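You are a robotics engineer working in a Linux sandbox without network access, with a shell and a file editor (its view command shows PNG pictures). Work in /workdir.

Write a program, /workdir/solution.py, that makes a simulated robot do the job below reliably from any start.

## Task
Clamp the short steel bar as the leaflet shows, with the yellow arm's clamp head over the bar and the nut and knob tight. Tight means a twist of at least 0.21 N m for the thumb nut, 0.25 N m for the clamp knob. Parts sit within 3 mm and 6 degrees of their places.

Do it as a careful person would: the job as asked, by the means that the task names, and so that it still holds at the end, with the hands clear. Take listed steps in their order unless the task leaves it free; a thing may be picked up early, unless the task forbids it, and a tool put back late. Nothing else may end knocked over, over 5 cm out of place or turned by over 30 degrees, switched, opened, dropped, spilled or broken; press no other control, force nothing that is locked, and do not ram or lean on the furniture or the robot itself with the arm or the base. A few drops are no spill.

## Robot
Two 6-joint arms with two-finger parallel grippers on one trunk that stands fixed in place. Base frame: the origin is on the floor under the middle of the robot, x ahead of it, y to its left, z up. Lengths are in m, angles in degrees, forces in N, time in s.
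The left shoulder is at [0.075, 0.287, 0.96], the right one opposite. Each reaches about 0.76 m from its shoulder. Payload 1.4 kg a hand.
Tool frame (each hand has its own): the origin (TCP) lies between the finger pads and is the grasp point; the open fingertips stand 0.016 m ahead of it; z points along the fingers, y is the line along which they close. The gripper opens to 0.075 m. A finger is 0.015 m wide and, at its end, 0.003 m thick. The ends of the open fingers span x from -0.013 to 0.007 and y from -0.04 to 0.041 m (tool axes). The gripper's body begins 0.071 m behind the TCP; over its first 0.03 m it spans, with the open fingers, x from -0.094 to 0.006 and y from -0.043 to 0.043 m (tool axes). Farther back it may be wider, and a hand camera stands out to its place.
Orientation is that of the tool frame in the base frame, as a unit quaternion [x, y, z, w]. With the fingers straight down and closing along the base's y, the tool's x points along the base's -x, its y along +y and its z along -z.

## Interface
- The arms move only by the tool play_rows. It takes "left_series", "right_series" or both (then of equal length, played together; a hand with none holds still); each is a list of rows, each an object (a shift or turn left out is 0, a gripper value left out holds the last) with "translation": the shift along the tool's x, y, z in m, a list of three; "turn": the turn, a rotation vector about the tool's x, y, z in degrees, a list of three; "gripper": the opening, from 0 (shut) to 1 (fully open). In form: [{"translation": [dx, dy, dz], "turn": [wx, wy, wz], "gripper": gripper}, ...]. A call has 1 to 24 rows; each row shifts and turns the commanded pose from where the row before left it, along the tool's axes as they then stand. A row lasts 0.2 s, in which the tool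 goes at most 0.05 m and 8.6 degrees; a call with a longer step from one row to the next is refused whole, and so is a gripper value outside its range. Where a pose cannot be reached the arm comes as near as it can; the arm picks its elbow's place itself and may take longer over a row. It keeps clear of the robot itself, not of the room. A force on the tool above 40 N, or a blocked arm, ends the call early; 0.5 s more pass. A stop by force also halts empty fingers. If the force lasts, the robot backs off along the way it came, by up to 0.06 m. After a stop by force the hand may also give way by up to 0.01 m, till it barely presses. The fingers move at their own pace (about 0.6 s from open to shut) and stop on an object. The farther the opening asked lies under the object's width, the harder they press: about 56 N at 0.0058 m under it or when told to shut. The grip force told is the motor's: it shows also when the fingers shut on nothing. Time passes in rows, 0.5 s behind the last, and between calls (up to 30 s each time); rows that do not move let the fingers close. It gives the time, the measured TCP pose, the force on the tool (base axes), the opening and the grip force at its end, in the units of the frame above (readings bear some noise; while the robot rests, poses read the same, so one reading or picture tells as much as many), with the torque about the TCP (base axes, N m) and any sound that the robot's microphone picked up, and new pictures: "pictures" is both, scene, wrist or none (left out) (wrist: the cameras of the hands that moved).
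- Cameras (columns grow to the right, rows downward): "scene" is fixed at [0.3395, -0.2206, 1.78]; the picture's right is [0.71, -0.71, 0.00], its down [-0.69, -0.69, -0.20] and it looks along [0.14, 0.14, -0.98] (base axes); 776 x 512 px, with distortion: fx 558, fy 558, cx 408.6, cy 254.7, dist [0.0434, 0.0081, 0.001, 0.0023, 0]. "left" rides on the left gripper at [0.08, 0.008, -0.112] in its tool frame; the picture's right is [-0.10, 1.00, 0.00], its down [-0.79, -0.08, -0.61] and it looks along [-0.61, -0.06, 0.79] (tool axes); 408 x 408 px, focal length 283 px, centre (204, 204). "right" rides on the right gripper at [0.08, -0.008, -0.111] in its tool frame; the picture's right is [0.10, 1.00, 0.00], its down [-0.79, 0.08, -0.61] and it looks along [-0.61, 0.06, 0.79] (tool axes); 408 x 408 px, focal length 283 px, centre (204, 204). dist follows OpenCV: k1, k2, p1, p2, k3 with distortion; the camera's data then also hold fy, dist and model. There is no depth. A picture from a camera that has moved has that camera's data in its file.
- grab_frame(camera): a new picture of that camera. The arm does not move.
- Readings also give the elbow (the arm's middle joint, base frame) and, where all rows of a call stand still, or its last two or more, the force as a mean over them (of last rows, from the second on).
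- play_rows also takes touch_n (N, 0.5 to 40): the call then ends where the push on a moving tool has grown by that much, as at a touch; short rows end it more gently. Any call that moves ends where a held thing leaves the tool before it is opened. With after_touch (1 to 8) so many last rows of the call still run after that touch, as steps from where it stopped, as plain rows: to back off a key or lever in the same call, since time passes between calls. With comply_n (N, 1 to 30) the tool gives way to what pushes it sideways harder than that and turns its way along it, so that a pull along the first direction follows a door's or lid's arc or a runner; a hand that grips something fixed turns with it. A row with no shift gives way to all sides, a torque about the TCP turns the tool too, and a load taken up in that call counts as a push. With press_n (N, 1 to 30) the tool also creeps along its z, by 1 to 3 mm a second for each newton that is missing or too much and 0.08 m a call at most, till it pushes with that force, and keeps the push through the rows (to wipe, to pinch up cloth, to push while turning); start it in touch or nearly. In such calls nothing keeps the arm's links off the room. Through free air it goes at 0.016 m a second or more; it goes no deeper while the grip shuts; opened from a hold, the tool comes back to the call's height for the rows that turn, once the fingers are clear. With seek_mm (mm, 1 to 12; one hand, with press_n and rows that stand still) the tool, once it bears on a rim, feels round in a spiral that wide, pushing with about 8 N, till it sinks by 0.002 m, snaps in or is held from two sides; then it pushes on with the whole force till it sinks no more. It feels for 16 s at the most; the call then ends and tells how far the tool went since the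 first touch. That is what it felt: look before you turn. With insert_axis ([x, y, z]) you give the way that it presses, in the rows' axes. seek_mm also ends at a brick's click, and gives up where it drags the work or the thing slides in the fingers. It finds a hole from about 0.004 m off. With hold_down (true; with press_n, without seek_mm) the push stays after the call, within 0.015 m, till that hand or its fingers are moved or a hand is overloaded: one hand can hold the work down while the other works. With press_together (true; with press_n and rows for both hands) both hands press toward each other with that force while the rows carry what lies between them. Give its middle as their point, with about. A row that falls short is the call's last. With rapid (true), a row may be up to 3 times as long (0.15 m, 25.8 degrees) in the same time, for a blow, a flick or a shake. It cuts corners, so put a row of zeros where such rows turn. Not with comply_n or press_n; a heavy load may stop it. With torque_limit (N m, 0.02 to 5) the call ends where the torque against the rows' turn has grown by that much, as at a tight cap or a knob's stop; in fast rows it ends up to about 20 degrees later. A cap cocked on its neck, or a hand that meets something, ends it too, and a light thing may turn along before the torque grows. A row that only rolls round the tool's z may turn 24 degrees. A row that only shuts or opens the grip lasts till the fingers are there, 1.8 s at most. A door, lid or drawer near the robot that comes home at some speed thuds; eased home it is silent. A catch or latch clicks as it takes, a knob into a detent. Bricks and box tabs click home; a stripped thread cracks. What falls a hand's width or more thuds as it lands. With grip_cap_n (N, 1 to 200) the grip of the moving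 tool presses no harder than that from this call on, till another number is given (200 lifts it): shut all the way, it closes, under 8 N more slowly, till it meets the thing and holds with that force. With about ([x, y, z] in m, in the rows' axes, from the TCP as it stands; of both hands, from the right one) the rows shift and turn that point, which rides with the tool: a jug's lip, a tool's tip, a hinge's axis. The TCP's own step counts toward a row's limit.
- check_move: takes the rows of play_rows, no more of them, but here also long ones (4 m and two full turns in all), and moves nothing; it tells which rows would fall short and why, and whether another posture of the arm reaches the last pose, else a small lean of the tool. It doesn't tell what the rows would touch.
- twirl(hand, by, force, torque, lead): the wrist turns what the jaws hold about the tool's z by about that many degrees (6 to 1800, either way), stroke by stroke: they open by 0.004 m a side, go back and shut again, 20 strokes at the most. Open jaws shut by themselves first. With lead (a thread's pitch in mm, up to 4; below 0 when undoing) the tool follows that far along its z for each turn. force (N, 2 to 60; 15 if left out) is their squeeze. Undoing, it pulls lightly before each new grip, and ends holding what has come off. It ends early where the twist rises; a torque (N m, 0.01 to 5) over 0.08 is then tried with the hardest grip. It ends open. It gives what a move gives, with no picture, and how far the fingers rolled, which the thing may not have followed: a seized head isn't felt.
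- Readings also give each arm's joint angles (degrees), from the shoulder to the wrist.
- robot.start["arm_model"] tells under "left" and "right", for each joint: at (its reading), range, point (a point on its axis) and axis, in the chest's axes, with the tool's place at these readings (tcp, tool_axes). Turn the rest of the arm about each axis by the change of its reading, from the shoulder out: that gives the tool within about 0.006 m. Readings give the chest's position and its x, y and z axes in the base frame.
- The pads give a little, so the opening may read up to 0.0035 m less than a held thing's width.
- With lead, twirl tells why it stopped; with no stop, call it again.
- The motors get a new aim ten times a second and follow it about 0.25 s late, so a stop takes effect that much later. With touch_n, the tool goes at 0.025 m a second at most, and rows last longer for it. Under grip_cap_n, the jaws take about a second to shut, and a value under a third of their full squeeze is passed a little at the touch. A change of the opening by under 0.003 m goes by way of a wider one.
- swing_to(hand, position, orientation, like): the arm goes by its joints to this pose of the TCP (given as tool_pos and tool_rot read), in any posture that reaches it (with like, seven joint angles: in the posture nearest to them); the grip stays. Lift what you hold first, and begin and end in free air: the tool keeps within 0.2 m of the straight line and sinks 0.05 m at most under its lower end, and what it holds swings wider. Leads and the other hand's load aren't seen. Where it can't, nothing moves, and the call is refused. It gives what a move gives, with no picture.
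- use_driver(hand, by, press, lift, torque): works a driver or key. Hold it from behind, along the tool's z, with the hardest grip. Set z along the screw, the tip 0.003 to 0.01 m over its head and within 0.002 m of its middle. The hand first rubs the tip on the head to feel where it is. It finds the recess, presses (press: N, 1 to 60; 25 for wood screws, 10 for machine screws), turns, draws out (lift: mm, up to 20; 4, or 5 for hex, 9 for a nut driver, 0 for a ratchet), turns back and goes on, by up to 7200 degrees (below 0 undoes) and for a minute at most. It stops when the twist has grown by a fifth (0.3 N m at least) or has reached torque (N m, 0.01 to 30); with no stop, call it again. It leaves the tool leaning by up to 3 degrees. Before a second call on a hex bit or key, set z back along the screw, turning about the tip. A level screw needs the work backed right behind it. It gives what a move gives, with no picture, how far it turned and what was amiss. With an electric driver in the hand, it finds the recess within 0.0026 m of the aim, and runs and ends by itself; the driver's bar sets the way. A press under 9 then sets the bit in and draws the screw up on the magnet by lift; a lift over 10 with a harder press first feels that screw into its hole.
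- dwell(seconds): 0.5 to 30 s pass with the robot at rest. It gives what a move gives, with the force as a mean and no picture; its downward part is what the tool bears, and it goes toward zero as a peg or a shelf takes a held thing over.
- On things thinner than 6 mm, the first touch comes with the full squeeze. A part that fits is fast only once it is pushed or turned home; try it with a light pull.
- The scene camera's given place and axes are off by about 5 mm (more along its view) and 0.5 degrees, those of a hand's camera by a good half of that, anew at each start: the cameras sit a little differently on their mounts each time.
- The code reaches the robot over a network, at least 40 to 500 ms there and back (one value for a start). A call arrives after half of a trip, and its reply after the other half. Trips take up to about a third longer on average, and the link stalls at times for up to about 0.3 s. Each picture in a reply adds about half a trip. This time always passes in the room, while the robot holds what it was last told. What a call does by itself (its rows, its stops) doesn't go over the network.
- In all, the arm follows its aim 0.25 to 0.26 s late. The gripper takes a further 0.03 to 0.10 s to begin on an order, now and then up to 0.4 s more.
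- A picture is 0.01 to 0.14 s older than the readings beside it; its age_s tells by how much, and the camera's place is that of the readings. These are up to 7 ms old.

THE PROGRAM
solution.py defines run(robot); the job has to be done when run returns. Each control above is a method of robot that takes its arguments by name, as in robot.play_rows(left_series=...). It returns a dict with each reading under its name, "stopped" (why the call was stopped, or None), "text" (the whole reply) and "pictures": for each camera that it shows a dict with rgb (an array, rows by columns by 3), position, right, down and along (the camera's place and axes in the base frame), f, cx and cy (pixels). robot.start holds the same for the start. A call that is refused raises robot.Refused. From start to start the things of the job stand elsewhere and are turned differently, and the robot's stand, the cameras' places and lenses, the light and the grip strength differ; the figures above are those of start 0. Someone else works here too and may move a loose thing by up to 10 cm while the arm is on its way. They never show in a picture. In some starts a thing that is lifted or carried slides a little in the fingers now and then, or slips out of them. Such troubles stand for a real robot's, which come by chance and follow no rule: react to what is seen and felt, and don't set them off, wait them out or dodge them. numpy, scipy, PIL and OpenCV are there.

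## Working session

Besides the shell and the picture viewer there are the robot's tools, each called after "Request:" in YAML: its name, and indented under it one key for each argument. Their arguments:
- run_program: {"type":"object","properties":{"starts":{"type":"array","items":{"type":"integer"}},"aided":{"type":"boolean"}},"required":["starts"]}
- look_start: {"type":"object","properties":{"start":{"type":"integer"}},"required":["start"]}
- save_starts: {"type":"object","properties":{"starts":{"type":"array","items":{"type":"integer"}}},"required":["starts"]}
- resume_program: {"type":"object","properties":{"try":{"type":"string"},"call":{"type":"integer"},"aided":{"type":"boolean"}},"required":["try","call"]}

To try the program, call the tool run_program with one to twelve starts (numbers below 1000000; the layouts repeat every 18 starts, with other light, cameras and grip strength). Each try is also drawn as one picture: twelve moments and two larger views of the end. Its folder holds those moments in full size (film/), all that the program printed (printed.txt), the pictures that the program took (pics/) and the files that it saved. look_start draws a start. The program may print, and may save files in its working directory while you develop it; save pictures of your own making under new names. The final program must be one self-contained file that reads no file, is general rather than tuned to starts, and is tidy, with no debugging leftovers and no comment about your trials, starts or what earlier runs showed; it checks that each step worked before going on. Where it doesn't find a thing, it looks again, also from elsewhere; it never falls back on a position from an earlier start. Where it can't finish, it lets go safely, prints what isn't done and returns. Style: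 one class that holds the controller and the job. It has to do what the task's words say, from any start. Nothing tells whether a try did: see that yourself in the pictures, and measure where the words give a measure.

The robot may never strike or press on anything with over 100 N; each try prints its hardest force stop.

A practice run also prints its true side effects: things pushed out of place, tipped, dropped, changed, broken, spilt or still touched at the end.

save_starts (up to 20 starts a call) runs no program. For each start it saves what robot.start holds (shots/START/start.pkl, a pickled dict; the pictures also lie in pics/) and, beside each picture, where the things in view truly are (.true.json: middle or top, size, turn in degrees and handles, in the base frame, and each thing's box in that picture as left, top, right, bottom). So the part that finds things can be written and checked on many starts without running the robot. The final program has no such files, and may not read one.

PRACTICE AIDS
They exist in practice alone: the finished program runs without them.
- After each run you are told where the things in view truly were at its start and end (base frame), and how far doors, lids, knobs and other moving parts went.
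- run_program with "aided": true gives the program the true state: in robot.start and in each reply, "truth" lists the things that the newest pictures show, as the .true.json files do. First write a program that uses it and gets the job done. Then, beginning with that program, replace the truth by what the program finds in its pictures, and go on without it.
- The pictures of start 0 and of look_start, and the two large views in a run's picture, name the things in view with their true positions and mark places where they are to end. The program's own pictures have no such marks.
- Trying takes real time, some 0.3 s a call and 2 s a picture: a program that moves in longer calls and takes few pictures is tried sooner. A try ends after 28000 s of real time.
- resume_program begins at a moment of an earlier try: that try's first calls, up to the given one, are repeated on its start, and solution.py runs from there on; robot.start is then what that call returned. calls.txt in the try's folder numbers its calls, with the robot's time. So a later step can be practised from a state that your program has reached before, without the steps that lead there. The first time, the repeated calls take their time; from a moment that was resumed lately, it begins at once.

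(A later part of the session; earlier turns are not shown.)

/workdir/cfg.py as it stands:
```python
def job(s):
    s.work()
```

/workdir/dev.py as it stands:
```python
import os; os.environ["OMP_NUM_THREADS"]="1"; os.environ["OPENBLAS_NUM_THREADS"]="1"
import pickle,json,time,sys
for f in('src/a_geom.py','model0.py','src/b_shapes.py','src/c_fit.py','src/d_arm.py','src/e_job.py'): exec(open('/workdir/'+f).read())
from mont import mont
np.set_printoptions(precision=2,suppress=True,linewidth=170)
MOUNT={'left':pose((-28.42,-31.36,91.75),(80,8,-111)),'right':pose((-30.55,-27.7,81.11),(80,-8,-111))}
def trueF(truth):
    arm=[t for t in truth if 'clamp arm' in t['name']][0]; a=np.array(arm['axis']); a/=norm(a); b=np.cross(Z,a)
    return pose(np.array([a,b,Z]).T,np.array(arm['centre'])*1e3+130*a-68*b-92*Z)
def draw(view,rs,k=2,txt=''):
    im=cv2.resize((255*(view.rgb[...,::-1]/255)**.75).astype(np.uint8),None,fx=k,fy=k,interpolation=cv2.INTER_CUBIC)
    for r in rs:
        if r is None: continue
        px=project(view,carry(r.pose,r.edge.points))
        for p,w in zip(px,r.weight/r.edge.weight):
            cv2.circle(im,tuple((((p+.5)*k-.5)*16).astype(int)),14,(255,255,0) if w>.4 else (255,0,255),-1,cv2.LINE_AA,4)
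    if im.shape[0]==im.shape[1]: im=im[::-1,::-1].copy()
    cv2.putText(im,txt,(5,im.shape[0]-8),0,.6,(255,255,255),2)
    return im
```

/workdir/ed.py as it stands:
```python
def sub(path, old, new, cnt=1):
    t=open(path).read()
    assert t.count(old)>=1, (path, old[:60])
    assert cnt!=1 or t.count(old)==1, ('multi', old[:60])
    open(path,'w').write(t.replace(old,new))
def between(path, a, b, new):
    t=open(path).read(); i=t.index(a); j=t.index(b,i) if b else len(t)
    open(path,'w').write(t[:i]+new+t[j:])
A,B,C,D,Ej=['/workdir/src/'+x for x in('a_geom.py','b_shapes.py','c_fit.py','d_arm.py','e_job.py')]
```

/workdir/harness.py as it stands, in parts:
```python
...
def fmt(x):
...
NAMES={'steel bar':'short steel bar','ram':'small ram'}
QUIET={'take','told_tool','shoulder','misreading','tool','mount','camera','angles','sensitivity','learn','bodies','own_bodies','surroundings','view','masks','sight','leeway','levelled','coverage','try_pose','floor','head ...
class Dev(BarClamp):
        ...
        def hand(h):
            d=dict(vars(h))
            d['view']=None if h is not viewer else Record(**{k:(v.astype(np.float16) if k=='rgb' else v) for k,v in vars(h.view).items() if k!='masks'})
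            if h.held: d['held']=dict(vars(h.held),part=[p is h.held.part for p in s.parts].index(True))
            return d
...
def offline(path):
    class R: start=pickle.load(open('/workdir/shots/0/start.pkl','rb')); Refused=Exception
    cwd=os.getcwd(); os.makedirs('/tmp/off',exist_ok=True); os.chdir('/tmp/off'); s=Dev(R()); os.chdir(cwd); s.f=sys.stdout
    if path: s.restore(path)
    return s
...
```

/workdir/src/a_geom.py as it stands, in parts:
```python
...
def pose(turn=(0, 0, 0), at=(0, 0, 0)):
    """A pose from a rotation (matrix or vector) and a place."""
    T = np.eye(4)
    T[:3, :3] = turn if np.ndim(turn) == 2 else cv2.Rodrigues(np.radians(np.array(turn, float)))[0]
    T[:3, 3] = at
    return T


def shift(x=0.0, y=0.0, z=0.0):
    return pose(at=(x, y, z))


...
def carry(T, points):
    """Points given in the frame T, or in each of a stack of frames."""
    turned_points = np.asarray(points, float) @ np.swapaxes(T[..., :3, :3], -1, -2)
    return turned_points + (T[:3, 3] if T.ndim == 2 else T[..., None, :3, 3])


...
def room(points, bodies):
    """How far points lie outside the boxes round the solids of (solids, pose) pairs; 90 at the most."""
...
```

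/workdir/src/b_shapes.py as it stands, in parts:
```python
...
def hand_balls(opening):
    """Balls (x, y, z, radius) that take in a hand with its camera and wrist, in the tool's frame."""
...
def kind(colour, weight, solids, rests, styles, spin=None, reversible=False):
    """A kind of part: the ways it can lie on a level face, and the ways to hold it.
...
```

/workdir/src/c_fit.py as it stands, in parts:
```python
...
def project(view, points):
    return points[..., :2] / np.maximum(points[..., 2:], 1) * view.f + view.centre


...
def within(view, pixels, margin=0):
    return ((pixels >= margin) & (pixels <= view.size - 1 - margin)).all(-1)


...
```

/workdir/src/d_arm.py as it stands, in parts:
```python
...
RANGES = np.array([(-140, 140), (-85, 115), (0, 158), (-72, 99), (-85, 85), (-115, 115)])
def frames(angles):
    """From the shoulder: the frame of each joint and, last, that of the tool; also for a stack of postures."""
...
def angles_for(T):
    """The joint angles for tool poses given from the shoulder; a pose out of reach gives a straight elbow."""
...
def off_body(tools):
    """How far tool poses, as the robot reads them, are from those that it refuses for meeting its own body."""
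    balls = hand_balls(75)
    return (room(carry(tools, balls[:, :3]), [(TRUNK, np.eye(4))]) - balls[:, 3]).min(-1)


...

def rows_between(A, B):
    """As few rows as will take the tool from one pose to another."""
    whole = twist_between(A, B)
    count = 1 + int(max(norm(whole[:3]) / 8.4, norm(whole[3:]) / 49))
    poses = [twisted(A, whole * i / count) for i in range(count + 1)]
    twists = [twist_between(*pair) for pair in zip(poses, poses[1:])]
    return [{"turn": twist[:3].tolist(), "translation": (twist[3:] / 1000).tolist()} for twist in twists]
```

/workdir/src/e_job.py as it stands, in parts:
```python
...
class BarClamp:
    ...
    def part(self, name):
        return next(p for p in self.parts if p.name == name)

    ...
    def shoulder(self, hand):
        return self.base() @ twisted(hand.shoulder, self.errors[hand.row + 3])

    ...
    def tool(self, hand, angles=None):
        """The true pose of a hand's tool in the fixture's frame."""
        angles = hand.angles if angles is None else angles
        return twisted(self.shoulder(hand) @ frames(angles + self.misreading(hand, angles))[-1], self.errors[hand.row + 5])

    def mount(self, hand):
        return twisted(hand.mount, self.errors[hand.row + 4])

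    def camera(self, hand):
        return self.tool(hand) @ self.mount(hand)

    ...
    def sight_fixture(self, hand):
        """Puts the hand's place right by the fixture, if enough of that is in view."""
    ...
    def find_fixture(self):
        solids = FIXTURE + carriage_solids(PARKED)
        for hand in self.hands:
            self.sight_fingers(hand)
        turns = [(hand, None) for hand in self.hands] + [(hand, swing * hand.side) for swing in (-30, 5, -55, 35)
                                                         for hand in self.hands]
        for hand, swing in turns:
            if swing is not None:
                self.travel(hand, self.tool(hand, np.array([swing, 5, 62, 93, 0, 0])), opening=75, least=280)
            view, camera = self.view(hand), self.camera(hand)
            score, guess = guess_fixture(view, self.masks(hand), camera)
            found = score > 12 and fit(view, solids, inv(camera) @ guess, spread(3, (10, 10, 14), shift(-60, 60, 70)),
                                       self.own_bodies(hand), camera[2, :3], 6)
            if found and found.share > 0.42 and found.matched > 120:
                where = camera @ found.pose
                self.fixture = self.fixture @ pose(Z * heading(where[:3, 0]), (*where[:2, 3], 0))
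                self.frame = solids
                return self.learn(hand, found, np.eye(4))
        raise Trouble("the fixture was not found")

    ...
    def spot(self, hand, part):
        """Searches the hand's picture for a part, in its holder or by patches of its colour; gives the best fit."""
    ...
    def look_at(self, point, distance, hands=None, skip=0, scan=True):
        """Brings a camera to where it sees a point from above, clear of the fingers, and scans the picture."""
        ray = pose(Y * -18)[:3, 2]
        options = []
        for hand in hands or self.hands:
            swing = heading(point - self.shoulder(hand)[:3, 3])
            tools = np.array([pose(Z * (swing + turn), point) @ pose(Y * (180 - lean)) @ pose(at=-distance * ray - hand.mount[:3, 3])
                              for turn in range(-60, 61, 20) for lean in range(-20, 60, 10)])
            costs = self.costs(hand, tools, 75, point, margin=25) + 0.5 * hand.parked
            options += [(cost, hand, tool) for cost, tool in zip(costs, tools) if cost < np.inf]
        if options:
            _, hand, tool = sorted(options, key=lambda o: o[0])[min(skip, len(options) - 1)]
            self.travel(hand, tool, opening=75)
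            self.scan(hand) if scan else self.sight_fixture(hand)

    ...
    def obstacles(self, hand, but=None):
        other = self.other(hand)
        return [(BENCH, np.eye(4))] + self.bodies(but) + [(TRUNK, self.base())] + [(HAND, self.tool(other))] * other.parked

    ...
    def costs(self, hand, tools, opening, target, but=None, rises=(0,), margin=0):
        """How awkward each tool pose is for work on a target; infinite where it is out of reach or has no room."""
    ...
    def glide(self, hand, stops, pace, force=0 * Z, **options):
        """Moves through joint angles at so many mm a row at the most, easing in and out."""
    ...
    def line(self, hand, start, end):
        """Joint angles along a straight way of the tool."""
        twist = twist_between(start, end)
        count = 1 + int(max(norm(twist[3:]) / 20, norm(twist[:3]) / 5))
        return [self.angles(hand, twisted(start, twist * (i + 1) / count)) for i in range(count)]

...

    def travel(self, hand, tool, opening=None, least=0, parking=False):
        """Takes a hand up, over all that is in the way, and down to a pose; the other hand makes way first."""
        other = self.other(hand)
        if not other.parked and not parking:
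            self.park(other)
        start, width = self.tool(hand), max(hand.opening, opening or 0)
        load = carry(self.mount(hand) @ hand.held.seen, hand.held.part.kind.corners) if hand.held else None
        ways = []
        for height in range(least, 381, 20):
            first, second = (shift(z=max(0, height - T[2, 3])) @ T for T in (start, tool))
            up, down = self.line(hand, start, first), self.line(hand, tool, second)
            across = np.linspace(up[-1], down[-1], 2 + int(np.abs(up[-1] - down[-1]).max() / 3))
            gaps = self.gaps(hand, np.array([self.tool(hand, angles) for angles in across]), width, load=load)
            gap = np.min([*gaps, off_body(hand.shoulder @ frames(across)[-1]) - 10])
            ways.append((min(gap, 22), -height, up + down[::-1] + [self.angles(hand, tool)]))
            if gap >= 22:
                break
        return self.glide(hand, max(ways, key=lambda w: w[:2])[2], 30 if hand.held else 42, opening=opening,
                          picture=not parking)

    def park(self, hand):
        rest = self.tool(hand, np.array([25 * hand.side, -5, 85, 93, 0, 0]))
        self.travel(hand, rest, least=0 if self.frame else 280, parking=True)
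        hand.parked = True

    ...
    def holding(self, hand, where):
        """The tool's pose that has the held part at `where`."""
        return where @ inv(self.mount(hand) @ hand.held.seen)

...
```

View /workdir/runs/039_start0/film.png

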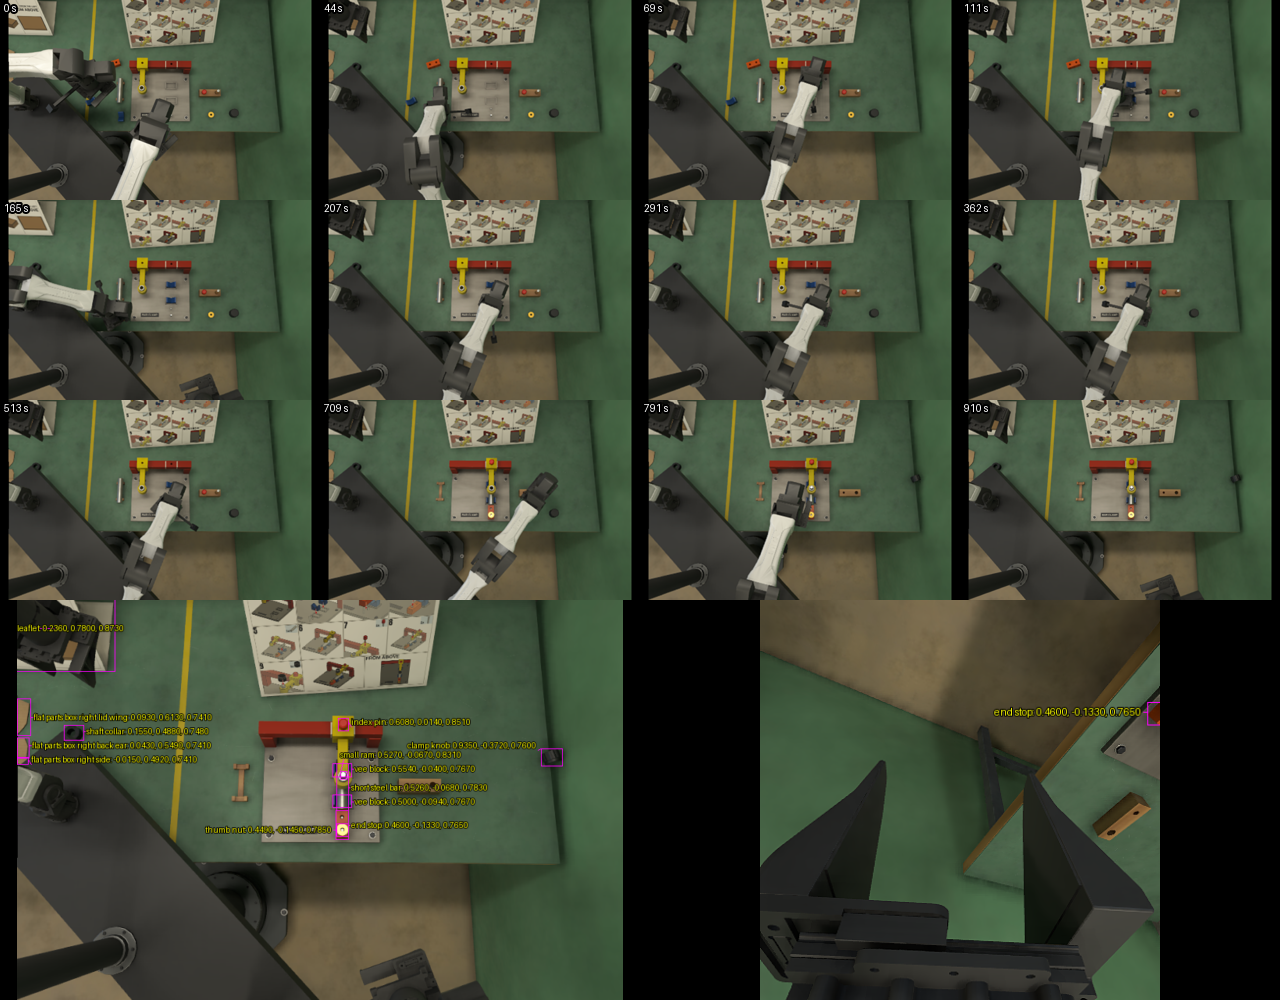

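```bash
cd /workdir && python3 - <<'P'
from ed import *
between(Ej,"    def travel(self, hand, tool","    def park(self","""    def route(self, hand, tool, opening, least):
        \"\"\"Joint angles to a pose, no higher above the bench than what is in the way asks for.\"\"\"
        start = self.tool(hand)
        load = carry(self.mount(hand) @ hand.held.seen, hand.held.part.kind.corners) if hand.held else None
        heights = np.arange(max(least, min(start[2, 3], tool[2, 3], 280)), 381, 12)
        first, last = (np.array([self.angles(hand, shift(z=h - T[2, 3]) @ T) for h in heights]) for T in (start, tool))
        grid = np.linspace(first, last, 2 + int(np.abs(last - first).max() / 3))
        angles = grid.reshape(-1, 6)
        gaps = self.gaps(hand, self.shoulder(hand) @ frames(angles + self.errors[hand.row])[-1], opening, load=load)
        gaps = np.min([*gaps, off_body(hand.shoulder @ frames(angles)[-1])], 0).reshape(grid.shape[:2])
        ends = [np.abs(heights - T[2, 3]).argmin() for T in (start, tool)]
        levels = cheapest_way(heights + 4 * np.maximum(24 - gaps, 0) ** 2, *ends)
        across = grid[np.arange(len(grid)), levels]
        up, down = (self.line(hand, T, shift(z=heights[k] - T[2, 3]) @ T) for T, k in ((start, levels[0]), (tool, levels[-1])))
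        return [*up, *across, *down[::-1], self.angles(hand, tool)]

    def travel(self, hand, tool, opening=None, parking=False):
        \"\"\"Takes a hand over all that is in the way to a pose, slowly if it has a load; the other hand makes way first.\"\"\"
        other = self.other(hand)
        if not other.parked and not parking:
            self.park(other)
        least = 0 if hand.held else 90 if self.frame else 280
        stops = self.route(hand, tool, max(hand.opening, opening or 0), least)
        return self.glide(hand, stops, 15 if hand.held else 42, opening=opening, picture=not parking)

""")
sub(Ej,"""        rest = self.tool(hand, np.array([25 * hand.side, -5, 85, 93, 0, 0]))
        self.travel(hand, rest, least=0 if self.frame else 280, parking=True)""","""        self.travel(hand, self.tool(hand, np.array([25 * hand.side, -5, 85, 93, 0, 0])), parking=True)""")
sub(Ej,"opening=75, least=280)","opening=75)")
t=open(D).read()
t=t.replace('''def rows_between(A, B):''','''def cheapest_way(costs, first, last):
    """The level for each station in a table of costs, climbing by two at the most, and freely at both ends."""
    levels = np.arange(costs.shape[1])
    climbs = np.abs(levels - levels[:, None])
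    steps = np.where(climbs > 2, np.inf, 10.0 * climbs ** 2)
    total, ending = (np.array([row[min(k, end):max(k, end) + 1].sum() for k in levels])
                     for row, end in ((costs[0], first), (costs[-1], last)))
    choices = []
    for row in costs[1:]:
        choices.append((total + steps).argmin(1))
        total = (total + steps).min(1) + row
    way = [(total + ending - costs[-1]).argmin()]
    for choice in reversed(choices):
        way.append(choice[way[-1]])
    return way[::-1]


def rows_between(A, B):''')
open(D,'w').write(t)
P
sed -i "s/'perches','approach'}/'perches','approach','route'}/" harness.py
ls runs/039_start0/ck | sed -n '1,400p' | tr '\n' ' ' | cut -c1-1500; grep -n "travel @" runs/039_start0/out.txt | head -40 | cut -c1-100
```

```text
bar_in_the_vees_at_the_stop.pkl clamp_arm_between_its_marks.pkl end.pkl end_stop_on_its_stud_and_dowel.pkl far_vee_block_in_its_pocket.pkl fixture_found.pkl index_pin_in.pkl near_vee_block_in_its_pocket.pkl parts_within_reach.pkl ram_in_the_clamp_head.pkl thumb_nut_tight.pkl v0000l.pkl v0000r.pkl v0002r.pkl v0004l.pkl v0006r.pkl v0008r.pkl v0012r.pkl v0015r.pkl v0016r.pkl v0019r.pkl v0030r.pkl v0033r.pkl v0034r.pkl v0036r.pkl v0043r.pkl v0045r.pkl v0047r.pkl v0049r.pkl v0052r.pkl v0055r.pkl v0056r.pkl v0058l.pkl v0061l.pkl v0064l.pkl v0066l.pkl v0067l.pkl v0071l.pkl v0074l.pkl v0077l.pkl v0079r.pkl v0081r.pkl v0085r.pkl v0088r.pkl v0089r.pkl v0098r.pkl v0103r.pkl v0106r.pkl v0108r.pkl v0111r.pkl v0112r.pkl v0115r.pkl v0119r.pkl v0121r.pkl v0122r.pkl v0125r.pkl v0134r.pkl v0138r.pkl v0139r.pkl v0141r.pkl v0142r.pkl v0149r.pkl v0155r.pkl v0161r.pkl v0167r.pkl v0173r.pkl v0179r.pkl v0185r.pkl v0191r.pkl v0196r.pkl v0201r.pkl v0208r.pkl v0214r.pkl v0220r.pkl v0227r.pkl v0228r.pkl v0230r.pkl v0231r.pkl v0244r.pkl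 v0245r.pkl v0248r.pkl v0251r.pkl v0253r.pkl v0254r.pkl v0259r.pkl v0267r.pkl v0272r.pkl v0275r.pkl v0276r.pkl v0280r.pkl v0281r.pkl v0287r.pkl v0289r.pkl v0291r.pkl v0293r.pkl v0295r.pkl v0297r.pkl v0299r.pkl v0301r.pkl v0303r.pkl v0306r.pkl v0307r.pkl v0311r.pkl v0316r.pkl v0320r.pkl v0321r.pkl v0327r.pkl v0337r.pkl v0340r.pkl v0342r.pkl v0345r.pkl v0346r.pkl v0348r.pkl v0350r.pkl v0352r.pkl v0353r.pkl v0356r.pkl v0367r.pkl v0369r.pkl v0372r.pkl v0373r.pkl v0376r.pkl v03
15:    travel @1 left <-521.4 138.3 284.9 y-106 t5> True
16:  travel @2 right <-3.6 -86.9 221.3 y-112 t20> True
20:    travel @3 right <49.1 -413.1 286.7 y-161 t5> True
21:  travel @4 left <-234.5 -23.3 220.6 y-170 t20> True
35:    travel @5 left <-508.4 143.7 283.5 y-105 t5> True
36:  travel @6 right <-229.4 -114.9 69.1 y3 t25> True
52:  travel @16 right <0.4 32.6 61.4 y-90 t25> True
78:  travel @34 right <-389.5 -49.5 70.6 y-152 t15> True
94:  travel @47 right <13.4 -37.7 64.3 y-0 t15> True
119:   travel @56 right <-296.3 -71.4 159.8 y-73 t20> True
125:    travel @57 right <49.2 -412.3 284.4 y-161 t5> True
126:  travel @58 left <-300.4 140.7 69.7 y-161 t10> True
142:  travel @67 left <-254.0 -94.3 47.0 y120 t10> True
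160:    travel @78 left <-506.7 142.8 284.9 y-106 t5> True
161:  travel @79 right <-236.3 -124.4 69.9 y-60 t5> True
177:  travel @89 right <-0.1 -113.1 94.1 y-90 t5> True
214:   travel @112 right <190.3 -106.4 67.1 y-130 t20> True
230:   travel @122 right <1.9 -115.4 98.1 y-70 t20> True
252:   travel @139 right <2.2 -111.8 113.0 y-40 t10> True
348:   travel @228 right <0.5 -112.8 105.7 y-80 t10> True
378:  travel @245 right <-249.3 4.0 71.8 y-96 t25> True
394:  travel @254 right <-0.3 -0.8 79.7 y-90 t25> True
420:  travel @276 right <-131.0 49.2 142.7 y-90 t35> True
460:  travel @307 right <150.4 -3.2 94.6 y-150 t45> True
476:  travel @321 right <-1.2 108.4 185.0 y-100 t45> True
512:  travel @346 right <210.4 -7.2 116.2 y-130 t40> True
528:  travel @353 right <-0.1 -11.2 209.7 y-90 t40> True
559:   travel @373 right <298.6 -98.9 74.7 y-140 t35> True
581:    travel @394 right <151.7 -118.2 144.8 y-131 t30> True
584:    travel @395 right <135.1 -75.1 144.8 y-126 t30> True
587:    travel @396 right <144.6 -157.1 159.8 y-133 t20> True
590:    travel @397 right <131.0 18.4 125.4 y-120 t40> True
593:    travel @398 right <-82.1 -69.3 159.8 y-101 t20> True
596:    travel @399 right <-78.7 -150.0 169.9 y-105 t10> True
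599:    travel @400 right <-83.7 23.6 144.8 y-99 t30> True
602:    travel @401 right <-296.4 -71.4 159.8 y-73 t20> True
605:    travel @402 right <-287.1 -147.8 169.9 y-48 t10> True
608:      travel @403 right <50.3 -413.3 284.3 y-161 t5> True
609:    travel @404 left <-317.4 106.3 174.3 y-147 t0> True
612:      travel @405 left <-505.7 143.7 285.3 y-105 t5> True
```

```bash
cd /workdir && cat > t30.py <<'P'
from harness import *
import re,glob
def show(s,h,stops):
    T=np.array([s.tool(h,a) for a in stops]); load=carry(s.mount(h)@h.held.seen,h.held.part.kind.corners) if h.held else None
    g=s.gaps(h,T,h.opening,load=load)[0]; d=np.r_[0,np.cumsum(norm(np.diff(T[:,:2,3],axis=0),axis=1))]
    low=carry(T,load)[...,2].min(1)
    k=np.unique(np.searchsorted(d,np.linspace(0,d[-1],12)).clip(0,len(d)-1))
    return 'len %3.0f low %s mingap %.0f body %.0f'%(d[-1],low[k].round().astype(int),g[1:-1].min(),off_body(h.shoulder@frames(stops)[-1]).min())
for run in sys.argv[1:]:
  L=open(run+'/out.txt').read().split('\n')
  for l in L:
    m=re.match(r' *>(insert|set_down|start_thread|lay_bar) (left|right) <(\S+) (\S+) (\S+) y(\S+) t(\S+)>(?: mouths=\[ *([\d.]+))?.*@(\d+)',l)
    if not m or float(m[7])>10: continue
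    f=f'{run}/ck/v{int(m[9]):04d}{m[2][0]}.pkl'
    if not os.path.exists(f): continue
    s=offline(f); s.log=lambda *a:None; h=s.hands[m[2]=='right']
    if not h.held: continue
    goal=pose(Z*float(m[6]),[float(m[3]),float(m[4]),float(m[5])+(float(m[8])+22 if m[8] else 25)])
    t=time.time(); st=s.route(h,s.holding(h,goal),h.opening,0)
    print(run[-6:],h.held.part.name[-5:],m[1][:3],show(s,h,st),'%.1fs'%(time.time()-t))
P
python3 t30.py runs/039_start0 runs/039_start4 runs/039_start11 runs/039_start5
```

```text
start0 block ins len 278 low [ 39  38  62 111 137 150 149 136 111  62  38  39] mingap 21 body 42 0.2s
start0 block ins len 430 low [ 39  33  52  61  58  82 127 140 132 112  81  39] mingap 12 body 35 0.4s
start0  stop set len 241 low [36 60 60 60 60 60 60 60 61 61 61 25] mingap 24 body 42 0.3s
start0  stop ins len 239 low [40 41 41 53 65 65 65 65 65 65 65 69] mingap 18 body 42 0.2s
start0 b nut sta len 186 low [42 42 42 43 43 43 43 43 55 67 78 70] mingap 19 body 42 0.4s
start0 l bar lay len 246 low [ 60  84 107 131 143 143 132 108  84  72  61  55] mingap 19 body 42 0.2s
start0 x pin ins len 190 low [ 44  54  54  54  65  90 114 126 139 139 140 138] mingap 12 body 42 0.2s
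start0 ram ins len 209 low [ 39  52  52  53  53  40  40  53 101 137 136 139] mingap 7 body 42 0.2s
start0  knob sta len 310 low [ 42  41  40  52  52  52  52  64  77 126 150 138] mingap 11 body 42 0.3s
start4 block set len 134 low [37 85 97 96 96 96 84 72 72 60 49 37] mingap 17 body 42 0.2s
start4 block ins len 181 low [ 51  89 127 141 142 130 117  67  41  41  40  39] mingap 20 body 42 0.3s
start4 block ins len 340 low [ 38  58 102 133 150 151 138 136  91  74  56  39] mingap 19 body 37 0.3s
start4  stop ins len 461 low [ 29  31  46  62 106 136 137 135  77  62  71  69] mingap 19 body 33 0.6s
start4  stop ins len 396 low [ 31  85  88 105 121 138 138 122  78  62  73  69] mingap 17 body 42 0.6s
start4 b nut sta len 258 low [42 44 44 45 46 46 46 46 45 57 68 70] mingap 19 body 42 0.4s
start4 l bar lay len 247 low [ 60  84 108 132 144 144 132 108  84  73  61  55] mingap 20 body 42 0.2s
start4 x pin ins len 187 low [ 43  54  53  53  65  77 101 125 138 138 139 138] mingap 11 body 42 0.3s
start4 ram ins len 212 low [ 42  55  56  56  57  57  44  56  93 141 139 139] mingap 10 body 42 0.2s
start4  knob sta len 127 low [ 41  39  50  73  85  97 133 145 147 147 148 138] mingap 10 body 42 0.3s
tart11 block ins len 280 low [ 39  47  69 115 126 138 138 139 115  57  36  39] mingap 20 body 34 0.2s
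tart11 block ins len 385 low [ 39  67  82 137 139 139 138 136  82  67  53  39] mingap 20 body 42 0.2s
tart11  stop set len 234 low [ 37  30  27  50  74  62  62 100 126 128  82  37] mingap 21 body 22 0.4s
tart11  stop ins len 120 low [49 49 61 62 74 62 62 62 74 74 74 69] mingap 21 body 42 0.4s
tart11 b nut sta len 133 low [41 42 42 43 43 43 43 55 67 66 78 70] mingap 18 body 42 0.3s
tart11 l bar lay len 246 low [ 60  84 107 131 143 143 131 107  83  72  60  55] mingap 19 body 42 0.2s
tart11 x pin ins len 189 low [ 42  53  52  52  52  64 112 124 137 137 137 138] mingap 10 body 42 0.2s
tart11 ram ins len 214 low [ 38  51  52  52  52  53  40  52 101 137 135 139] mingap 6 body 42 0.2s
tart11  knob sta len 275 low [ 39  48  47  45  44  57  57  57  96 134 147 139] mingap 9 body 42 0.5s
start5 block set len 171 low [49 29 24 22 46 46 35 36 39 42 34 37] mingap 13 body 24 0.3s
start5 block ins len 178 low [ 50  77 103 116 117  80  68  42  42  41  52  39] mingap 20 body 42 0.2s
start5 block set len  57 low [51 46 38 47 43 67 92 52 30 41 44 37] mingap 18 body 42 0.3s
start5 block ins len 141 low [50 37 36 60 48 36 36 36 37 50 50 39] mingap 20 body 42 0.2s
start5 block ins len 322 low [ 38  63  64  77 117 141 141 141 103  64  39  39] mingap 19 body 42 0.5s
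start5  stop set len 257 low [ 36  97  30  40  66  80  69  71 100 127 142  37] mingap -6 body 24 0.8s
start5  stop ins len 134 low [46 46 47 47 59 71 72 72 69] mingap 24 body 42 0.2s
start5 b nut sta len 335 low [39 68 99 87 75 75 60 45 44 56 66 70] mingap 16 body 42 0.7s
start5 l bar lay len 247 low [ 61  85 109 133 133 133 133 109  86  62  50  55] mingap 11 body 42 0.2s
start5 x pin ins len 188 low [ 45  55  55  54  66  90 115 127 139 140 141 138] mingap 13 body 42 0.2s
start5 ram ins len 213 low [ 42  55  55  56  56  44  44  56  93 141 139 139] mingap 10 body 42 0.3s
start5  knob sta len 197 low [ 44  44  44  44  43  43  56 104 141 153 152 138] mingap 13 body 42 0.3s
start5  knob sta len 147 low [ 54  32  38  39  44  88  99 123 138 147 155 138] mingap 11 body 42 0.5s
```

```bash
cd /workdir && python3 - <<'P'
from ed import *
between(Ej,"    def route(self, hand, tool","    def travel(self",'''    def route(self, hand, tool, opening, least):
        """Joint angles to a pose, no higher than what is in the way asks for; a load may also go round in front of it."""
        start, shoulder = self.tool(hand), self.shoulder(hand)
        load = carry(self.mount(hand) @ hand.held.seen, hand.held.part.kind.corners) if hand.held else None
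        heights = np.arange(max(least, min(start[2, 3], tool[2, 3], 280)), 381, 12)
        ends = [np.abs(heights - T[2, 3]).argmin() for T in (start, tool)]
        first, last = (np.array([self.angles(hand, shift(z=h - T[2, 3]) @ T) for h in heights]) for T in (start, tool))
        count = 3 + int(np.abs(last - first).max() / 2.5)
        direct = frames(np.linspace(first, last, count).reshape(-1, 6))[-1]
        bow = np.sin(np.linspace(0, np.pi, count)).repeat(len(heights))[:, None, None] * (inv(shoulder) @ (shift(y=-1) - shift()))
        ways = []
        for aside in (0, 50, 100, 150) if hand.held else (0,):
            angles = np.clip(angles_for(direct + aside * bow), *RANGES.T)
            tools = shoulder @ frames(angles + self.errors[hand.row])[-1]
            gaps = np.min([*self.gaps(hand, tools, opening, load=load), off_body(hand.shoulder @ frames(angles)[-1])], 0)
            costs = tools[:, 2, 3] + 4 * np.maximum(24 - gaps, 0) ** 2 + aside / 10
            costs += 5 * np.maximum(-100 - tools[:, 1, 3], 0) * bool(hand.held)
            cost, levels = cheapest_way(costs.reshape(count, -1), *ends)
            ways.append((cost, levels, angles.reshape(count, -1, 6)[np.arange(count), levels]))
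        _, levels, across = min(ways, key=lambda way: way[0])
        up, down = (self.line(hand, T, shift(z=heights[k] - T[2, 3]) @ T) for T, k in ((start, levels[0]), (tool, levels[-1])))
        return [*up, *across, *down[::-1], self.angles(hand, tool)]

''')
sub(D,"""    way = [(total + ending - costs[-1]).argmin()]""","""    total += ending - costs[-1]
    way = [total.argmin()]""")
sub(D,"return way[::-1]","return total.min(), way[::-1]")
sub(D,'"""The level for each station in a table of costs, climbing by two at the most, and freely at both ends."""','"""The cost and the levels of the best way through a table of stations by levels, from one level to another."""')
P
sed -i "s/return 'len %3.0f low %s mingap %.0f body %.0f'%(d\[-1\],/return 'ymin %4.0f at%d\/%d len %3.0f low %s mingap %.0f body %.0f'%(T[:,1,3].min(),g[1:-1].argmin(),len(g),d[-1],/" t30.py
python3 t30.py runs/039_start0 runs/039_start4 runs/039_start11 runs/039_start5
```

```text
start0 block ins ymin -118 at11/34 len 279 low [ 39  38  38  38  62  87 112 124  74  38  38  39] mingap 21 body 42 0.6s
start0 block ins ymin  -99 at74/78 len 420 low [39 34 41 50 47 34 58 71 73 77 82 39] mingap 12 body 35 1.4s
start0  stop set ymin -103 at10/22 len 254 low [36 48 60 60 60 60 60 60 60 60 48 25] mingap 22 body 42 0.8s
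start0  stop ins ymin -128 at15/19 len 239 low [40 40 41 53 65 65 65 65 65 65 65 69] mingap 18 body 42 0.6s
start0 b nut sta ymin -115 at27/31 len 186 low [42 42 42 43 43 43 43 43 43 67 78 70] mingap 19 body 42 1.1s
start0 l bar lay ymin   -7 at12/17 len 246 low [ 48  84 107 131 143 143 132 108  84  72  61  55] mingap 20 body 42 0.5s
start0 x pin ins ymin   -8 at0/18 len 204 low [ 44  55  55  43  55  79  91 115 139 139 140 138] mingap 12 body 42 0.6s
start0 ram ins ymin  -11 at0/31 len 209 low [ 39  52  52  52  53  53  40  40  77 138 137 139] mingap 7 body 42 0.7s
start0  knob sta ymin  -99 at23/27 len 310 low [ 42  41  41  41  41  41  41  53 102 138 150 138] mingap 11 body 42 1.3s
start4 block set ymin -118 at0/21 len 134 low [37 73 97 96 96 96 84 72 72 49 49 37] mingap 17 body 42 0.4s
start4 block ins ymin  -81 at21/36 len 186 low [51 41 42 42 80 67 54 41 41 40 39 39] mingap 21 body 42 0.6s
start4 block ins ymin  -98 at43/47 len 395 low [38 55 59 62 65 53 54 54 53 49 58 39] mingap 19 body 37 0.8s
start4  stop ins ymin -114 at45/49 len 461 low [ 29  31  33  61  91 136 137 135  77  61  71  69] mingap 20 body 33 2.1s
start4  stop ins ymin -115 at17/49 len 396 low [ 31  85  88 105 121 138 138 122  78  63  73  69] mingap 17 body 42 2.3s
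start4 b nut sta ymin -115 at33/37 len 258 low [42 44 45 45 46 46 46 45 45 56 67 70] mingap 19 body 42 1.4s
start4 l bar lay ymin  -36 at8/17 len 257 low [ 48  85 109 133 133 133 121  97  85  73  73  55] mingap 20 body 42 0.4s
start4 x pin ins ymin   -8 at0/19 len 202 low [ 43  54  54  42  66  78  78 114 139 139 139 138] mingap 11 body 42 0.5s
start4 ram ins ymin   -9 at0/29 len 212 low [ 42  55  56  56  56  44  44  44  93 141 140 139] mingap 10 body 42 0.5s
start4  knob sta ymin  -70 at19/23 len 234 low [ 41  40  40  40  39  39  51  75 124 148 149 138] mingap 10 body 42 0.9s
tart11 block ins ymin -110 at27/41 len 287 low [39 34 44 42 54 90 78 91 57 46 37 39] mingap 22 body 34 0.6s
tart11 block ins ymin  -67 at39/43 len 405 low [ 39  53  55  56  57  98 112  98  71  69  54  39] mingap 20 body 42 0.6s
tart11  stop set ymin  -88 at32/39 len 228 low [37 31 28 50 49 61 62 38 40 43 34 37] mingap 21 body 22 1.4s
tart11  stop ins ymin -113 at5/33 len 120 low [49 49 49 62 74 74 62 62 74 74 74 69] mingap 21 body 42 1.2s
tart11 b nut sta ymin -114 at25/29 len 133 low [41 42 42 42 43 43 43 55 67 66 78 70] mingap 18 body 42 1.2s
tart11 l bar lay ymin   -5 at13/17 len 246 low [ 48  84 107 131 143 143 131 107  83  71  72  55] mingap 19 body 42 0.5s
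tart11 x pin ins ymin   -8 at0/21 len 203 low [ 42  53  40  40  64  76  89 101 125 137 138 138] mingap 10 body 42 0.9s
tart11 ram ins ymin  -11 at0/30 len 214 low [ 38  51  52  52  52  53  40  40  77 137 136 139] mingap 6 body 42 0.7s
tart11  knob sta ymin   -7 at30/34 len 275 low [ 39  49  47  45  44  57  57  45  96 134 147 139] mingap 9 body 42 1.5s
start5 block set ymin -138 at0/51 len 171 low [49 29 24 22 46 58 35 36 39 42 33 37] mingap 13 body 24 0.8s
start5 block ins ymin  -87 at32/36 len 211 low [50 40 41 42 42 42 42 41 41 53 52 39] mingap 20 body 42 0.7s
start5 block set ymin  -83 at26/44 len  57 low [51 44 40 48 43 40 92 52 31 42 43 37] mingap 17 body 42 0.8s
start5 block ins ymin  -83 at15/33 len 141 low [50 37 36 60 60 36 36 36 37 49 50 39] mingap 20 body 42 0.6s
start5 block ins ymin  -80 at27/35 len 337 low [ 38  51  52  65 104 130  92  54  41  40  39  39] mingap 18 body 42 0.8s
start5  stop set ymin  -92 at0/52 len 257 low [ 36 110  29  40  66  80  69  71  87 127 131  37] mingap -6 body 24 2.4s
start5  stop ins ymin -115 at1/13 len 134 low [46 46 46 47 47 59 71 71 72 72 69] mingap 24 body 42 0.3s
start5 b nut sta ymin -115 at6/50 len 335 low [39 67 98 87 74 75 60 45 44 56 66 70] mingap 16 body 42 2.2s
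start5 l bar lay ymin   -5 at13/17 len 247 low [ 49  85 109 133 133 133 133 109  86  74  62  55] mingap 11 body 42 0.4s
start5 x pin ins ymin   -7 at0/18 len 202 low [ 45  56  43  43  55  79  91 116 140 140 141 138] mingap 13 body 42 1.1s
start5 ram ins ymin  -10 at0/30 len 213 low [ 42  55  55  56  56  56  44  44  68 129 140 139] mingap 10 body 42 0.9s
start5  knob sta ymin -136 at23/27 len 197 low [ 44  44  44  44  44  43  56 117 141 153 152 138] mingap 13 body 42 0.9s
start5  knob sta ymin  -83 at35/39 len 176 low [ 54  42  41  32  39  63  79 110 132 148 149 138] mingap 11 body 42 1.6s
```

```bash
cd /workdir && grep -n "set_down\|>pick" runs/039_start5/out.txt | head -20 | cut -c1-120; cat > t.py <<'P'
from harness import *
import re
L=open('runs/039_start5/out.txt').read()
m=[m for m in re.finditer(r'>set_down (left|right) <(\S+) (\S+) (\S+) y(\S+) t(\S+)>.*@(\d+)',L)][-2]
print(m[0])
s=offline(f'runs/039_start5/ck/v{int(m[7]):04d}{m[1][0]}.pkl'); h=s.hands[m[1]=='right']
goal=pose(Z*float(m[5]),[float(m[2]),float(m[3]),float(m[4])+25])
st=s.route(h,s.holding(h,goal),h.opening,0)
T=np.array([s.tool(h,a) for a in st]); load=carry(s.mount(h)@h.held.seen,h.held.part.kind.corners)
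g=s.gaps(h,T,h.opening,load=load)
for a,t,x,b in list(zip(st,T,g[0],g[1]))[:22]: print(a.round(),fmt(t),'%.0f %.0f'%(x,b))
balls=np.vstack([hand_balls(h.opening),np.c_[load,np.zeros(len(load))]])
for t in (s.tool(h),T[1]):
  for o in s.obstacles(h):
    d=room(carry(t,balls[:,:3]),[o])-balls[:,3]; print(o[0][0].colour,'%.0f'%d.min(),balls[d.argmin()].round(),end='; ')
  print()
P
python3 t.py
```

```text
53: >pick vee block move(left lean-20 w45 cost15.4 to<-135.0 -75.0 11.5 y0 t0> relay) @10
70: >set_down left <-135.0 -75.0 11.5 y0 t0> @20
88: >pick vee block move(left lean20 w25 cost2.1 to<0.0 38.0 12.0 y0 t0> direct) @30
113: >pick vee block move(left lean-80 w45 cost14.3 to<-61.8 -57.4 24.2 y120 t90> relay) @41
121: >pick vee block move(right lean-130 w25 cost16.1 to<-119.8 -75.0 34.2 y-99 t90> relay) @43
130: >pick vee block move(right lean25 w45 cost2.4 to<0.0 38.0 12.0 y180 t0> direct) @46
138: >pick vee block move(right lean150 w25 cost16.8 to<-118.6 -75.0 36.7 y-0 t85> relay) @48
154: >set_down right <-118.6 -75.0 36.7 y-0 t85> @58
172: >pick vee block move(right lean55 w25 cost8.6 to<-75.0 -65.0 11.5 y60 t0> relay) @72
188: >set_down right <-75.0 -65.0 11.5 y60 t0> @81
197: >pick vee block move(left lean20 w25 cost2.3 to<0.0 38.0 12.0 y0 t0> direct) @85
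240: >pick vee block move(right lean25 w45 cost3.4 to<0.0 -38.0 12.0 y180 t0> direct) @107
283: >pick end stop move(left lean-25 w28 cost7.4 to<-135.0 -75.0 12.1 y-0 t0> relay) @135
300: >set_down left <-135.0 -75.0 12.1 y-0 t0> @145
318: >pick end stop move(right lean15 w28 cost0.8 to<0.0 -94.0 12.0 y180 t0> direct) @165
381:  >pick thumb nut move(right lean45 w27 cost5.0 to<0.0 -110.0 45.4 y170 t0> direct) @236
545: >pick steel bar move(right lean20 w25 cost1.4 to<0.0 -1.5 30.4 y180 t0> direct) @393
615: >pick index pin move(right lean45 w22 cost5.1 to<0.9 115.2 86.2 y170 t0> direct) @438
667: >pick ram move(right lean35 w14 cost3.9 to<0.9 0.0 62.4 y180 t0> direct) @472
714:  >pick clamp knob move(right lean25 w40 cost1.7 to<0.9 0.0 113.6 y-150 t0> direct) @496
>set_down left <-135.0 -75.0 12.1 y-0 t0> @145
[-13.  19. 124.  51.  15. -41.] <-358.5 -38.1 61.8 y-106 t24> -6 95
[-13.  19. 124.  51.  15. -41.] <-358.5 -38.1 61.8 y-106 t24> -6 95
[-14.  15. 122.  57.  15. -39.] <-356.9 -36.5 84.9 y-110 t23> -4 105
[-16.  11. 118.  64.  14. -37.] <-355.2 -34.9 108.4 y-114 t22> -3 60
[-17.   9. 115.  70.  13. -34.] <-353.4 -33.3 132.2 y-117 t22> 1 60
[-18.   7. 111.  76.  12. -32.] <-351.5 -31.7 156.2 y-121 t21> 11 60
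[-19.   6. 108.  79.  11. -29.] <-349.4 -30.1 168.0 y-125 t20> 23 60
[-20.   7. 107.  79.  10. -27.] <-347.0 -28.4 167.7 y-128 t20> 23 60
[-21.   8. 105.  79.   9. -25.] <-344.4 -26.7 167.3 y-132 t19> 24 60
[-22.   9. 104.  80.   8. -22.] <-341.7 -25.1 167.0 y-136 t18> 26 60
[-24.  12. 106.  74.   8. -20.] <-338.5 -23.4 141.8 y-140 t18> 21 60
[-25.  16. 108.  68.   7. -17.] <-335.0 -21.6 116.2 y-143 t17> 21 60
[-26.  20. 109.  63.   6. -15.] <-331.2 -20.0 90.3 y-147 t17> 25 60
[-27.  22. 109.  60.   5. -13.] <-327.5 -18.5 77.0 y-151 t16> 28 119
[-28.  25. 109.  58.   4. -10.] <-323.5 -17.0 63.6 y-154 t16> 31 117
[-29.  26. 108.  58.   3.  -8.] <-319.4 -15.8 63.1 y-158 t15> 30 121
[-31.  26. 106.  58.   2.  -5.] <-315.2 -14.6 62.6 y-161 t15> 29 124
[-32.  27. 105.  59.   1.  -3.] <-310.7 -13.6 62.2 y-165 t15> 29 128
[-33.  28. 104.  59.   0.  -1.] <-306.1 -12.7 61.9 y-169 t14> 28 132
[-34.  28. 103.  59.  -0.   2.] <-301.3 -11.9 61.6 y-172 t14> 24 137
[-35.  27. 101.  62.  -1.   4.] <-296.4 -11.4 74.4 y-176 t14> 28 148
[-36.  28. 100.  62.  -2.   7.] <-291.2 -11.0 74.3 y-180 t14> 25 147
 40 [34. 13. 43.  0.]; plate 42 [ -44.    0. -190.   48.]; blue 42 [ -44.    0. -190.   48.]; blue 42 [ -44.    0. -190.   48.]; brass 42 [ -44.    0. -190.   48.]; steel 42 [ -44.    0. -190.   48.]; cherry 42 [ -44.    0. -190.   48.]; steel 42 [ -44.    0. -190.   48.]; dark 42 [ -44.    0. -190.   48.]; wood 42 [ -44.    0. -190.   48.]; hand -6 [45. 13. 20.  0.];  42 [ -44.    0. -190.   48.]; 
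 36 [34. 13. 43.  0.]; plate 42 [ -44.    0. -190.   48.]; blue 42 [ -44.    0. -190.   48.]; blue 42 [ -44.    0. -190.   48.]; brass 42 [ -44.    0. -190.   48.]; steel 42 [ -44.    0. -190.   48.]; cherry 42 [ -44.    0. -190.   48.]; steel 42 [ -44.    0. -190.   48.]; dark 42 [ -44.    0. -190.   48.]; wood 42 [ -44.    0. -190.   48.]; hand -6 [45. 13. 20.  0.];  42 [ -44.    0. -190.   48.]; 
```

```bash
cd /workdir && cat > t31.py <<'P'
from harness import *
import glob
out=[]
for f in sorted(glob.glob('runs/03[3-9]*/ck/v*.pkl')):
    d=pickle.load(open(f,'rb')); held=[h['held']['part'] for h in d['_hands'] if h['held']]
    for i,p in enumerate(d['_parts']):
        if p.get('astray') and not p['seated'] and i not in held and d.get('F') is not None and (p['pose'] is not None or p['last'] is not None):
            c=p['pose'][:3,3] if p['pose'] is not None else p['last']
            ts=[t for t in d['truth'] if t['name']==NAMES.get(p['name'],p['name'])]
            if not ts: continue
            t=min(ts,key=lambda t:norm(carry(inv(d['F']),np.array(t['centre'])*1e3)-c))
            out.append((f,i,p['name'],carry(inv(d['F']),np.array(t['centre'])*1e3).round(),t['tilt']))
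pickle.dump(out,open('astray.pkl','wb'))
import collections
c=collections.Counter((o[0][5:16],o[2],round(o[4]/10)*10) for o in out)
for k,v in c.items(): print(k,v)
P
python3 t31.py
```

```text
('033_start2/', 'vee block', 0) 5
('033_start2/', 'vee block', 180) 3
('033_start3/', 'vee block', 0) 5
('033_start3/', 'thumb nut', 180) 14
('033_start4/', 'vee block', 0) 5
('033_start4/', 'end stop', 0) 10
('033_start4/', 'clamp knob', 0) 12
('033_start8/', 'vee block', 0) 12
('033_start8/', 'end stop', 0) 5
('034_start1/', 'vee block', 90) 5
('034_start1/', 'vee block', 0) 6
('034_start1/', 'end stop', 0) 11
('034_start14', 'end stop', 0) 5
('034_start2/', 'vee block', 0) 5
('034_start2/', 'end stop', 0) 5
('035_start1/', 'clamp knob', 0) 1
('035_start13', 'clamp knob', 0) 4
('035_start4/', 'clamp knob', 0) 21
('036_start4/', 'clamp knob', 0) 11
('037_start1/', 'clamp knob', 0) 1
('037_start13', 'clamp knob', 0) 1
('037_start19', 'clamp knob', 0) 1
('037_start4/', 'clamp knob', 0) 1
('038_start12', 'vee block', 0) 5
('038_start12', 'end stop', 0) 21
('038_start16', 'end stop', 0) 34
('038_start5/', 'vee block', 0) 10
('038_start5/', 'end stop', 0) 6
('038_start5/', 'thumb nut', 0) 7
('039_start0/', 'end stop', 0) 5
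('039_start0/', 'clamp knob', 90) 32
('039_start1/', 'clamp knob', 0) 113
('039_start1/', 'vee block', 0) 5
('039_start1/', 'end stop', 0) 5
('039_start11', 'end stop', 0) 5
('039_start12', 'vee block', 0) 5
('039_start12', 'end stop', 0) 5
('039_start4/', 'clamp knob', 0) 113
('039_start4/', 'vee block', 0) 5
('039_start4/', 'end stop', 180) 6
('039_start5/', 'vee block', 0) 10
('039_start5/', 'vee block', 180) 7
('039_start5/', 'vee block', 100) 1
('039_start5/', 'vee block', 90) 4
('039_start5/', 'end stop', 0) 5
('039_start5/', 'clamp knob', 90) 13
```

```bash
cd /workdir && cat > t32.py <<'P'
from harness import *
import collections, multiprocessing as mp
items=pickle.load(open('astray.pkl','rb'))
g=collections.defaultdict(list)
for o in items: g[(o[0][5:16],o[2],round(o[4]/10)*10)].append(o)
sel=[o for k,v in g.items() for o in (v[:14] if k[2] else v[:2])]
def one(o):
    f,i,name,c,tilt=o
    s=offline(f); s.log=lambda *a:None
    h=[h for h in s.hands if h.view is not None][0]; p=s.parts[i]
    pix=project(h.view,carry(inv(s.camera(h)),c))
    if not within(h.view,pix,10): return None
    s.sight_fixture(h)
    fits=[]; tp=s.try_pose; gs=s.guesses; ov={}
    def guesses(*a):
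        r=gs(*a)
        for o_,w in r: ov[id(w)]=(o_,w)
        return r
    def try_pose(hand,part,where,*a):
        r=tp(hand,part,where,*a)
        if r: fits.append(dict(tilt=np.degrees(np.arccos(r.where[2,2].clip(-1,1))),up=r.where[2,:3].round(1),share=r.share,matched=r.matched,merit=r.merit,total=r.edge.weight.sum(),cover=r.cover.share,overlap=ov.get(id(where),(0,))[0],err=norm(carry(r.where,p.kind.middle)-c)))
        return r
    s.try_pose=try_pose; s.guesses=guesses; p.pose=None; s.spot(h,p)
    return o,fits
if __name__=='__main__':
    with mp.Pool(2) as P: r=[x for x in P.map(one,sel) if x]
    pickle.dump(r,open('fits.pkl','wb')); print(len(r))
P
time python3 t32.py; cat > t33.py <<'P'
import pickle,numpy as np
R=pickle.load(open('fits.pkl','rb'))
def right(o,f):
    t,u=o[4],f['tilt']
    return f['err']<7 and (abs(t-u)<25 or o[2]=='end stop' and abs(180-t-u)<25)
M={'old':lambda f:(f['merit']-.15*f['total'])*f['cover'],'sq':lambda f:f['merit']*f['share']*f['cover'],'cube':lambda f:f['merit']*f['share']**2*f['cover'],'share':lambda f:f['share']*f['cover'],
'sqov':lambda f:f['merit']*f['share']*f['cover']*f['overlap'],'cubeov':lambda f:f['merit']*f['share']**2*f['cover']*f['overlap']}
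for n,m in M.items():
    bad=[];none=0;marg=[]
    for o,fs in R:
        fs=[f for f in fs if f['share']+f['cover']+f['overlap']>1.7]
        if not fs: none+=1; continue
        b=max(fs,key=m)
        if not right(o,b): bad.append((o[0][5:16],o[0][-10:-4],o[2][-5:],o[4],round(b['tilt']),any(right(o,f) for f in fs)))
        w=[m(f) for f in fs if not right(o,f)]; r=[m(f) for f in fs if right(o,f)]
        if w and r: marg.append(max(r)/max(w))
    print(n,len(R),'none',none,'bad',len(bad),np.sort(marg)[:14].round(2))
    if n in('old','cube'):
        for b in bad: print('   ',b)
P
python3 t33.py
```

```text
122
old 122 none 17 bad 15 [0.85 0.87 0.98 0.99 0.99 0.99 1.05 1.14 1.15 1.18 1.18 1.2  1.21 1.21]
    ('033_start2/', 'v0029l', 'block', 0, 179, True)
    ('033_start3/', 'v0210r', 'b nut', 180, 1, False)
    ('033_start3/', 'v0211r', 'b nut', 180, 1, True)
    ('033_start3/', 'v0213l', 'b nut', 180, 89, False)
    ('033_start3/', 'v0217r', 'b nut', 180, 0, False)
    ('033_start3/', 'v0218r', 'b nut', 180, 90, False)
    ('033_start3/', 'v0220l', 'b nut', 180, 90, False)
    ('033_start3/', 'v0223l', 'b nut', 180, 90, False)
    ('034_start1/', 'v0019l', 'block', 90, 90, False)
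    ('034_start1/', 'v0022l', 'block', 90, 90, False)
    ('035_start13', 'v0053r', ' knob', 0, 90, False)
    ('038_start5/', 'v0144l', ' stop', 0, 90, True)
    ('039_start4/', 'v0134r', ' stop', 180, 90, True)
    ('039_start5/', 'v0045r', 'block', 180, 1, True)
    ('039_start5/', 'v0049r', 'block', 180, 1, True)
sq 122 none 17 bad 15 [0.76 0.81 0.81 0.96 0.98 0.99 1.   1.01 1.06 1.09 1.25 1.26 1.34 1.34]
cube 122 none 17 bad 18 [0.52 0.62 0.73 0.8  0.8  0.82 0.83 0.88 0.93 1.07 1.24 1.3  1.4  1.43]
    ('033_start2/', 'v0027l', 'block', 0, 179, True)
    ('033_start2/', 'v0029l', 'block', 0, 179, True)
    ('033_start3/', 'v0112r', 'b nut', 180, 0, True)
    ('033_start3/', 'v0210r', 'b nut', 180, 1, False)
    ('033_start3/', 'v0211r', 'b nut', 180, 1, True)
    ('033_start3/', 'v0213l', 'b nut', 180, 89, False)
    ('033_start3/', 'v0217r', 'b nut', 180, 0, False)
    ('033_start3/', 'v0218r', 'b nut', 180, 90, False)
    ('033_start3/', 'v0220l', 'b nut', 180, 90, False)
    ('033_start3/', 'v0223l', 'b nut', 180, 90, False)
    ('034_start1/', 'v0019l', 'block', 90, 90, False)
    ('034_start1/', 'v0022l', 'block', 90, 90, False)
    ('034_start2/', 'v0029l', 'block', 0, 178, True)
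    ('035_start13', 'v0053r', ' knob', 0, 90, False)
    ('038_start5/', 'v0037l', 'block', 0, 179, True)
    ('038_start5/', 'v0144l', ' stop', 0, 90, True)
    ('039_start4/', 'v0134r', ' stop', 180, 90, True)
    ('039_start5/', 'v0031l', 'block', 0, 179, True)
share 122 none 17 bad 24 [0.55 0.68 0.77 0.8  0.82 0.82 0.83 0.83 0.87 0.87 0.92 0.94 0.95 0.96]
sqov 122 none 17 bad 13 [0.79 0.84 0.95 0.95 1.07 1.08 1.08 1.1  1.12 1.16 1.26 1.26 1.32 1.35]
cubeov 122 none 17 bad 18 [0.53 0.64 0.86 0.87 0.89 0.91 0.91 0.92 0.95 1.09 1.23 1.39 1.42 1.45]
real	2m26.463s
user	4m18.430s
sys	0m2.353s
```

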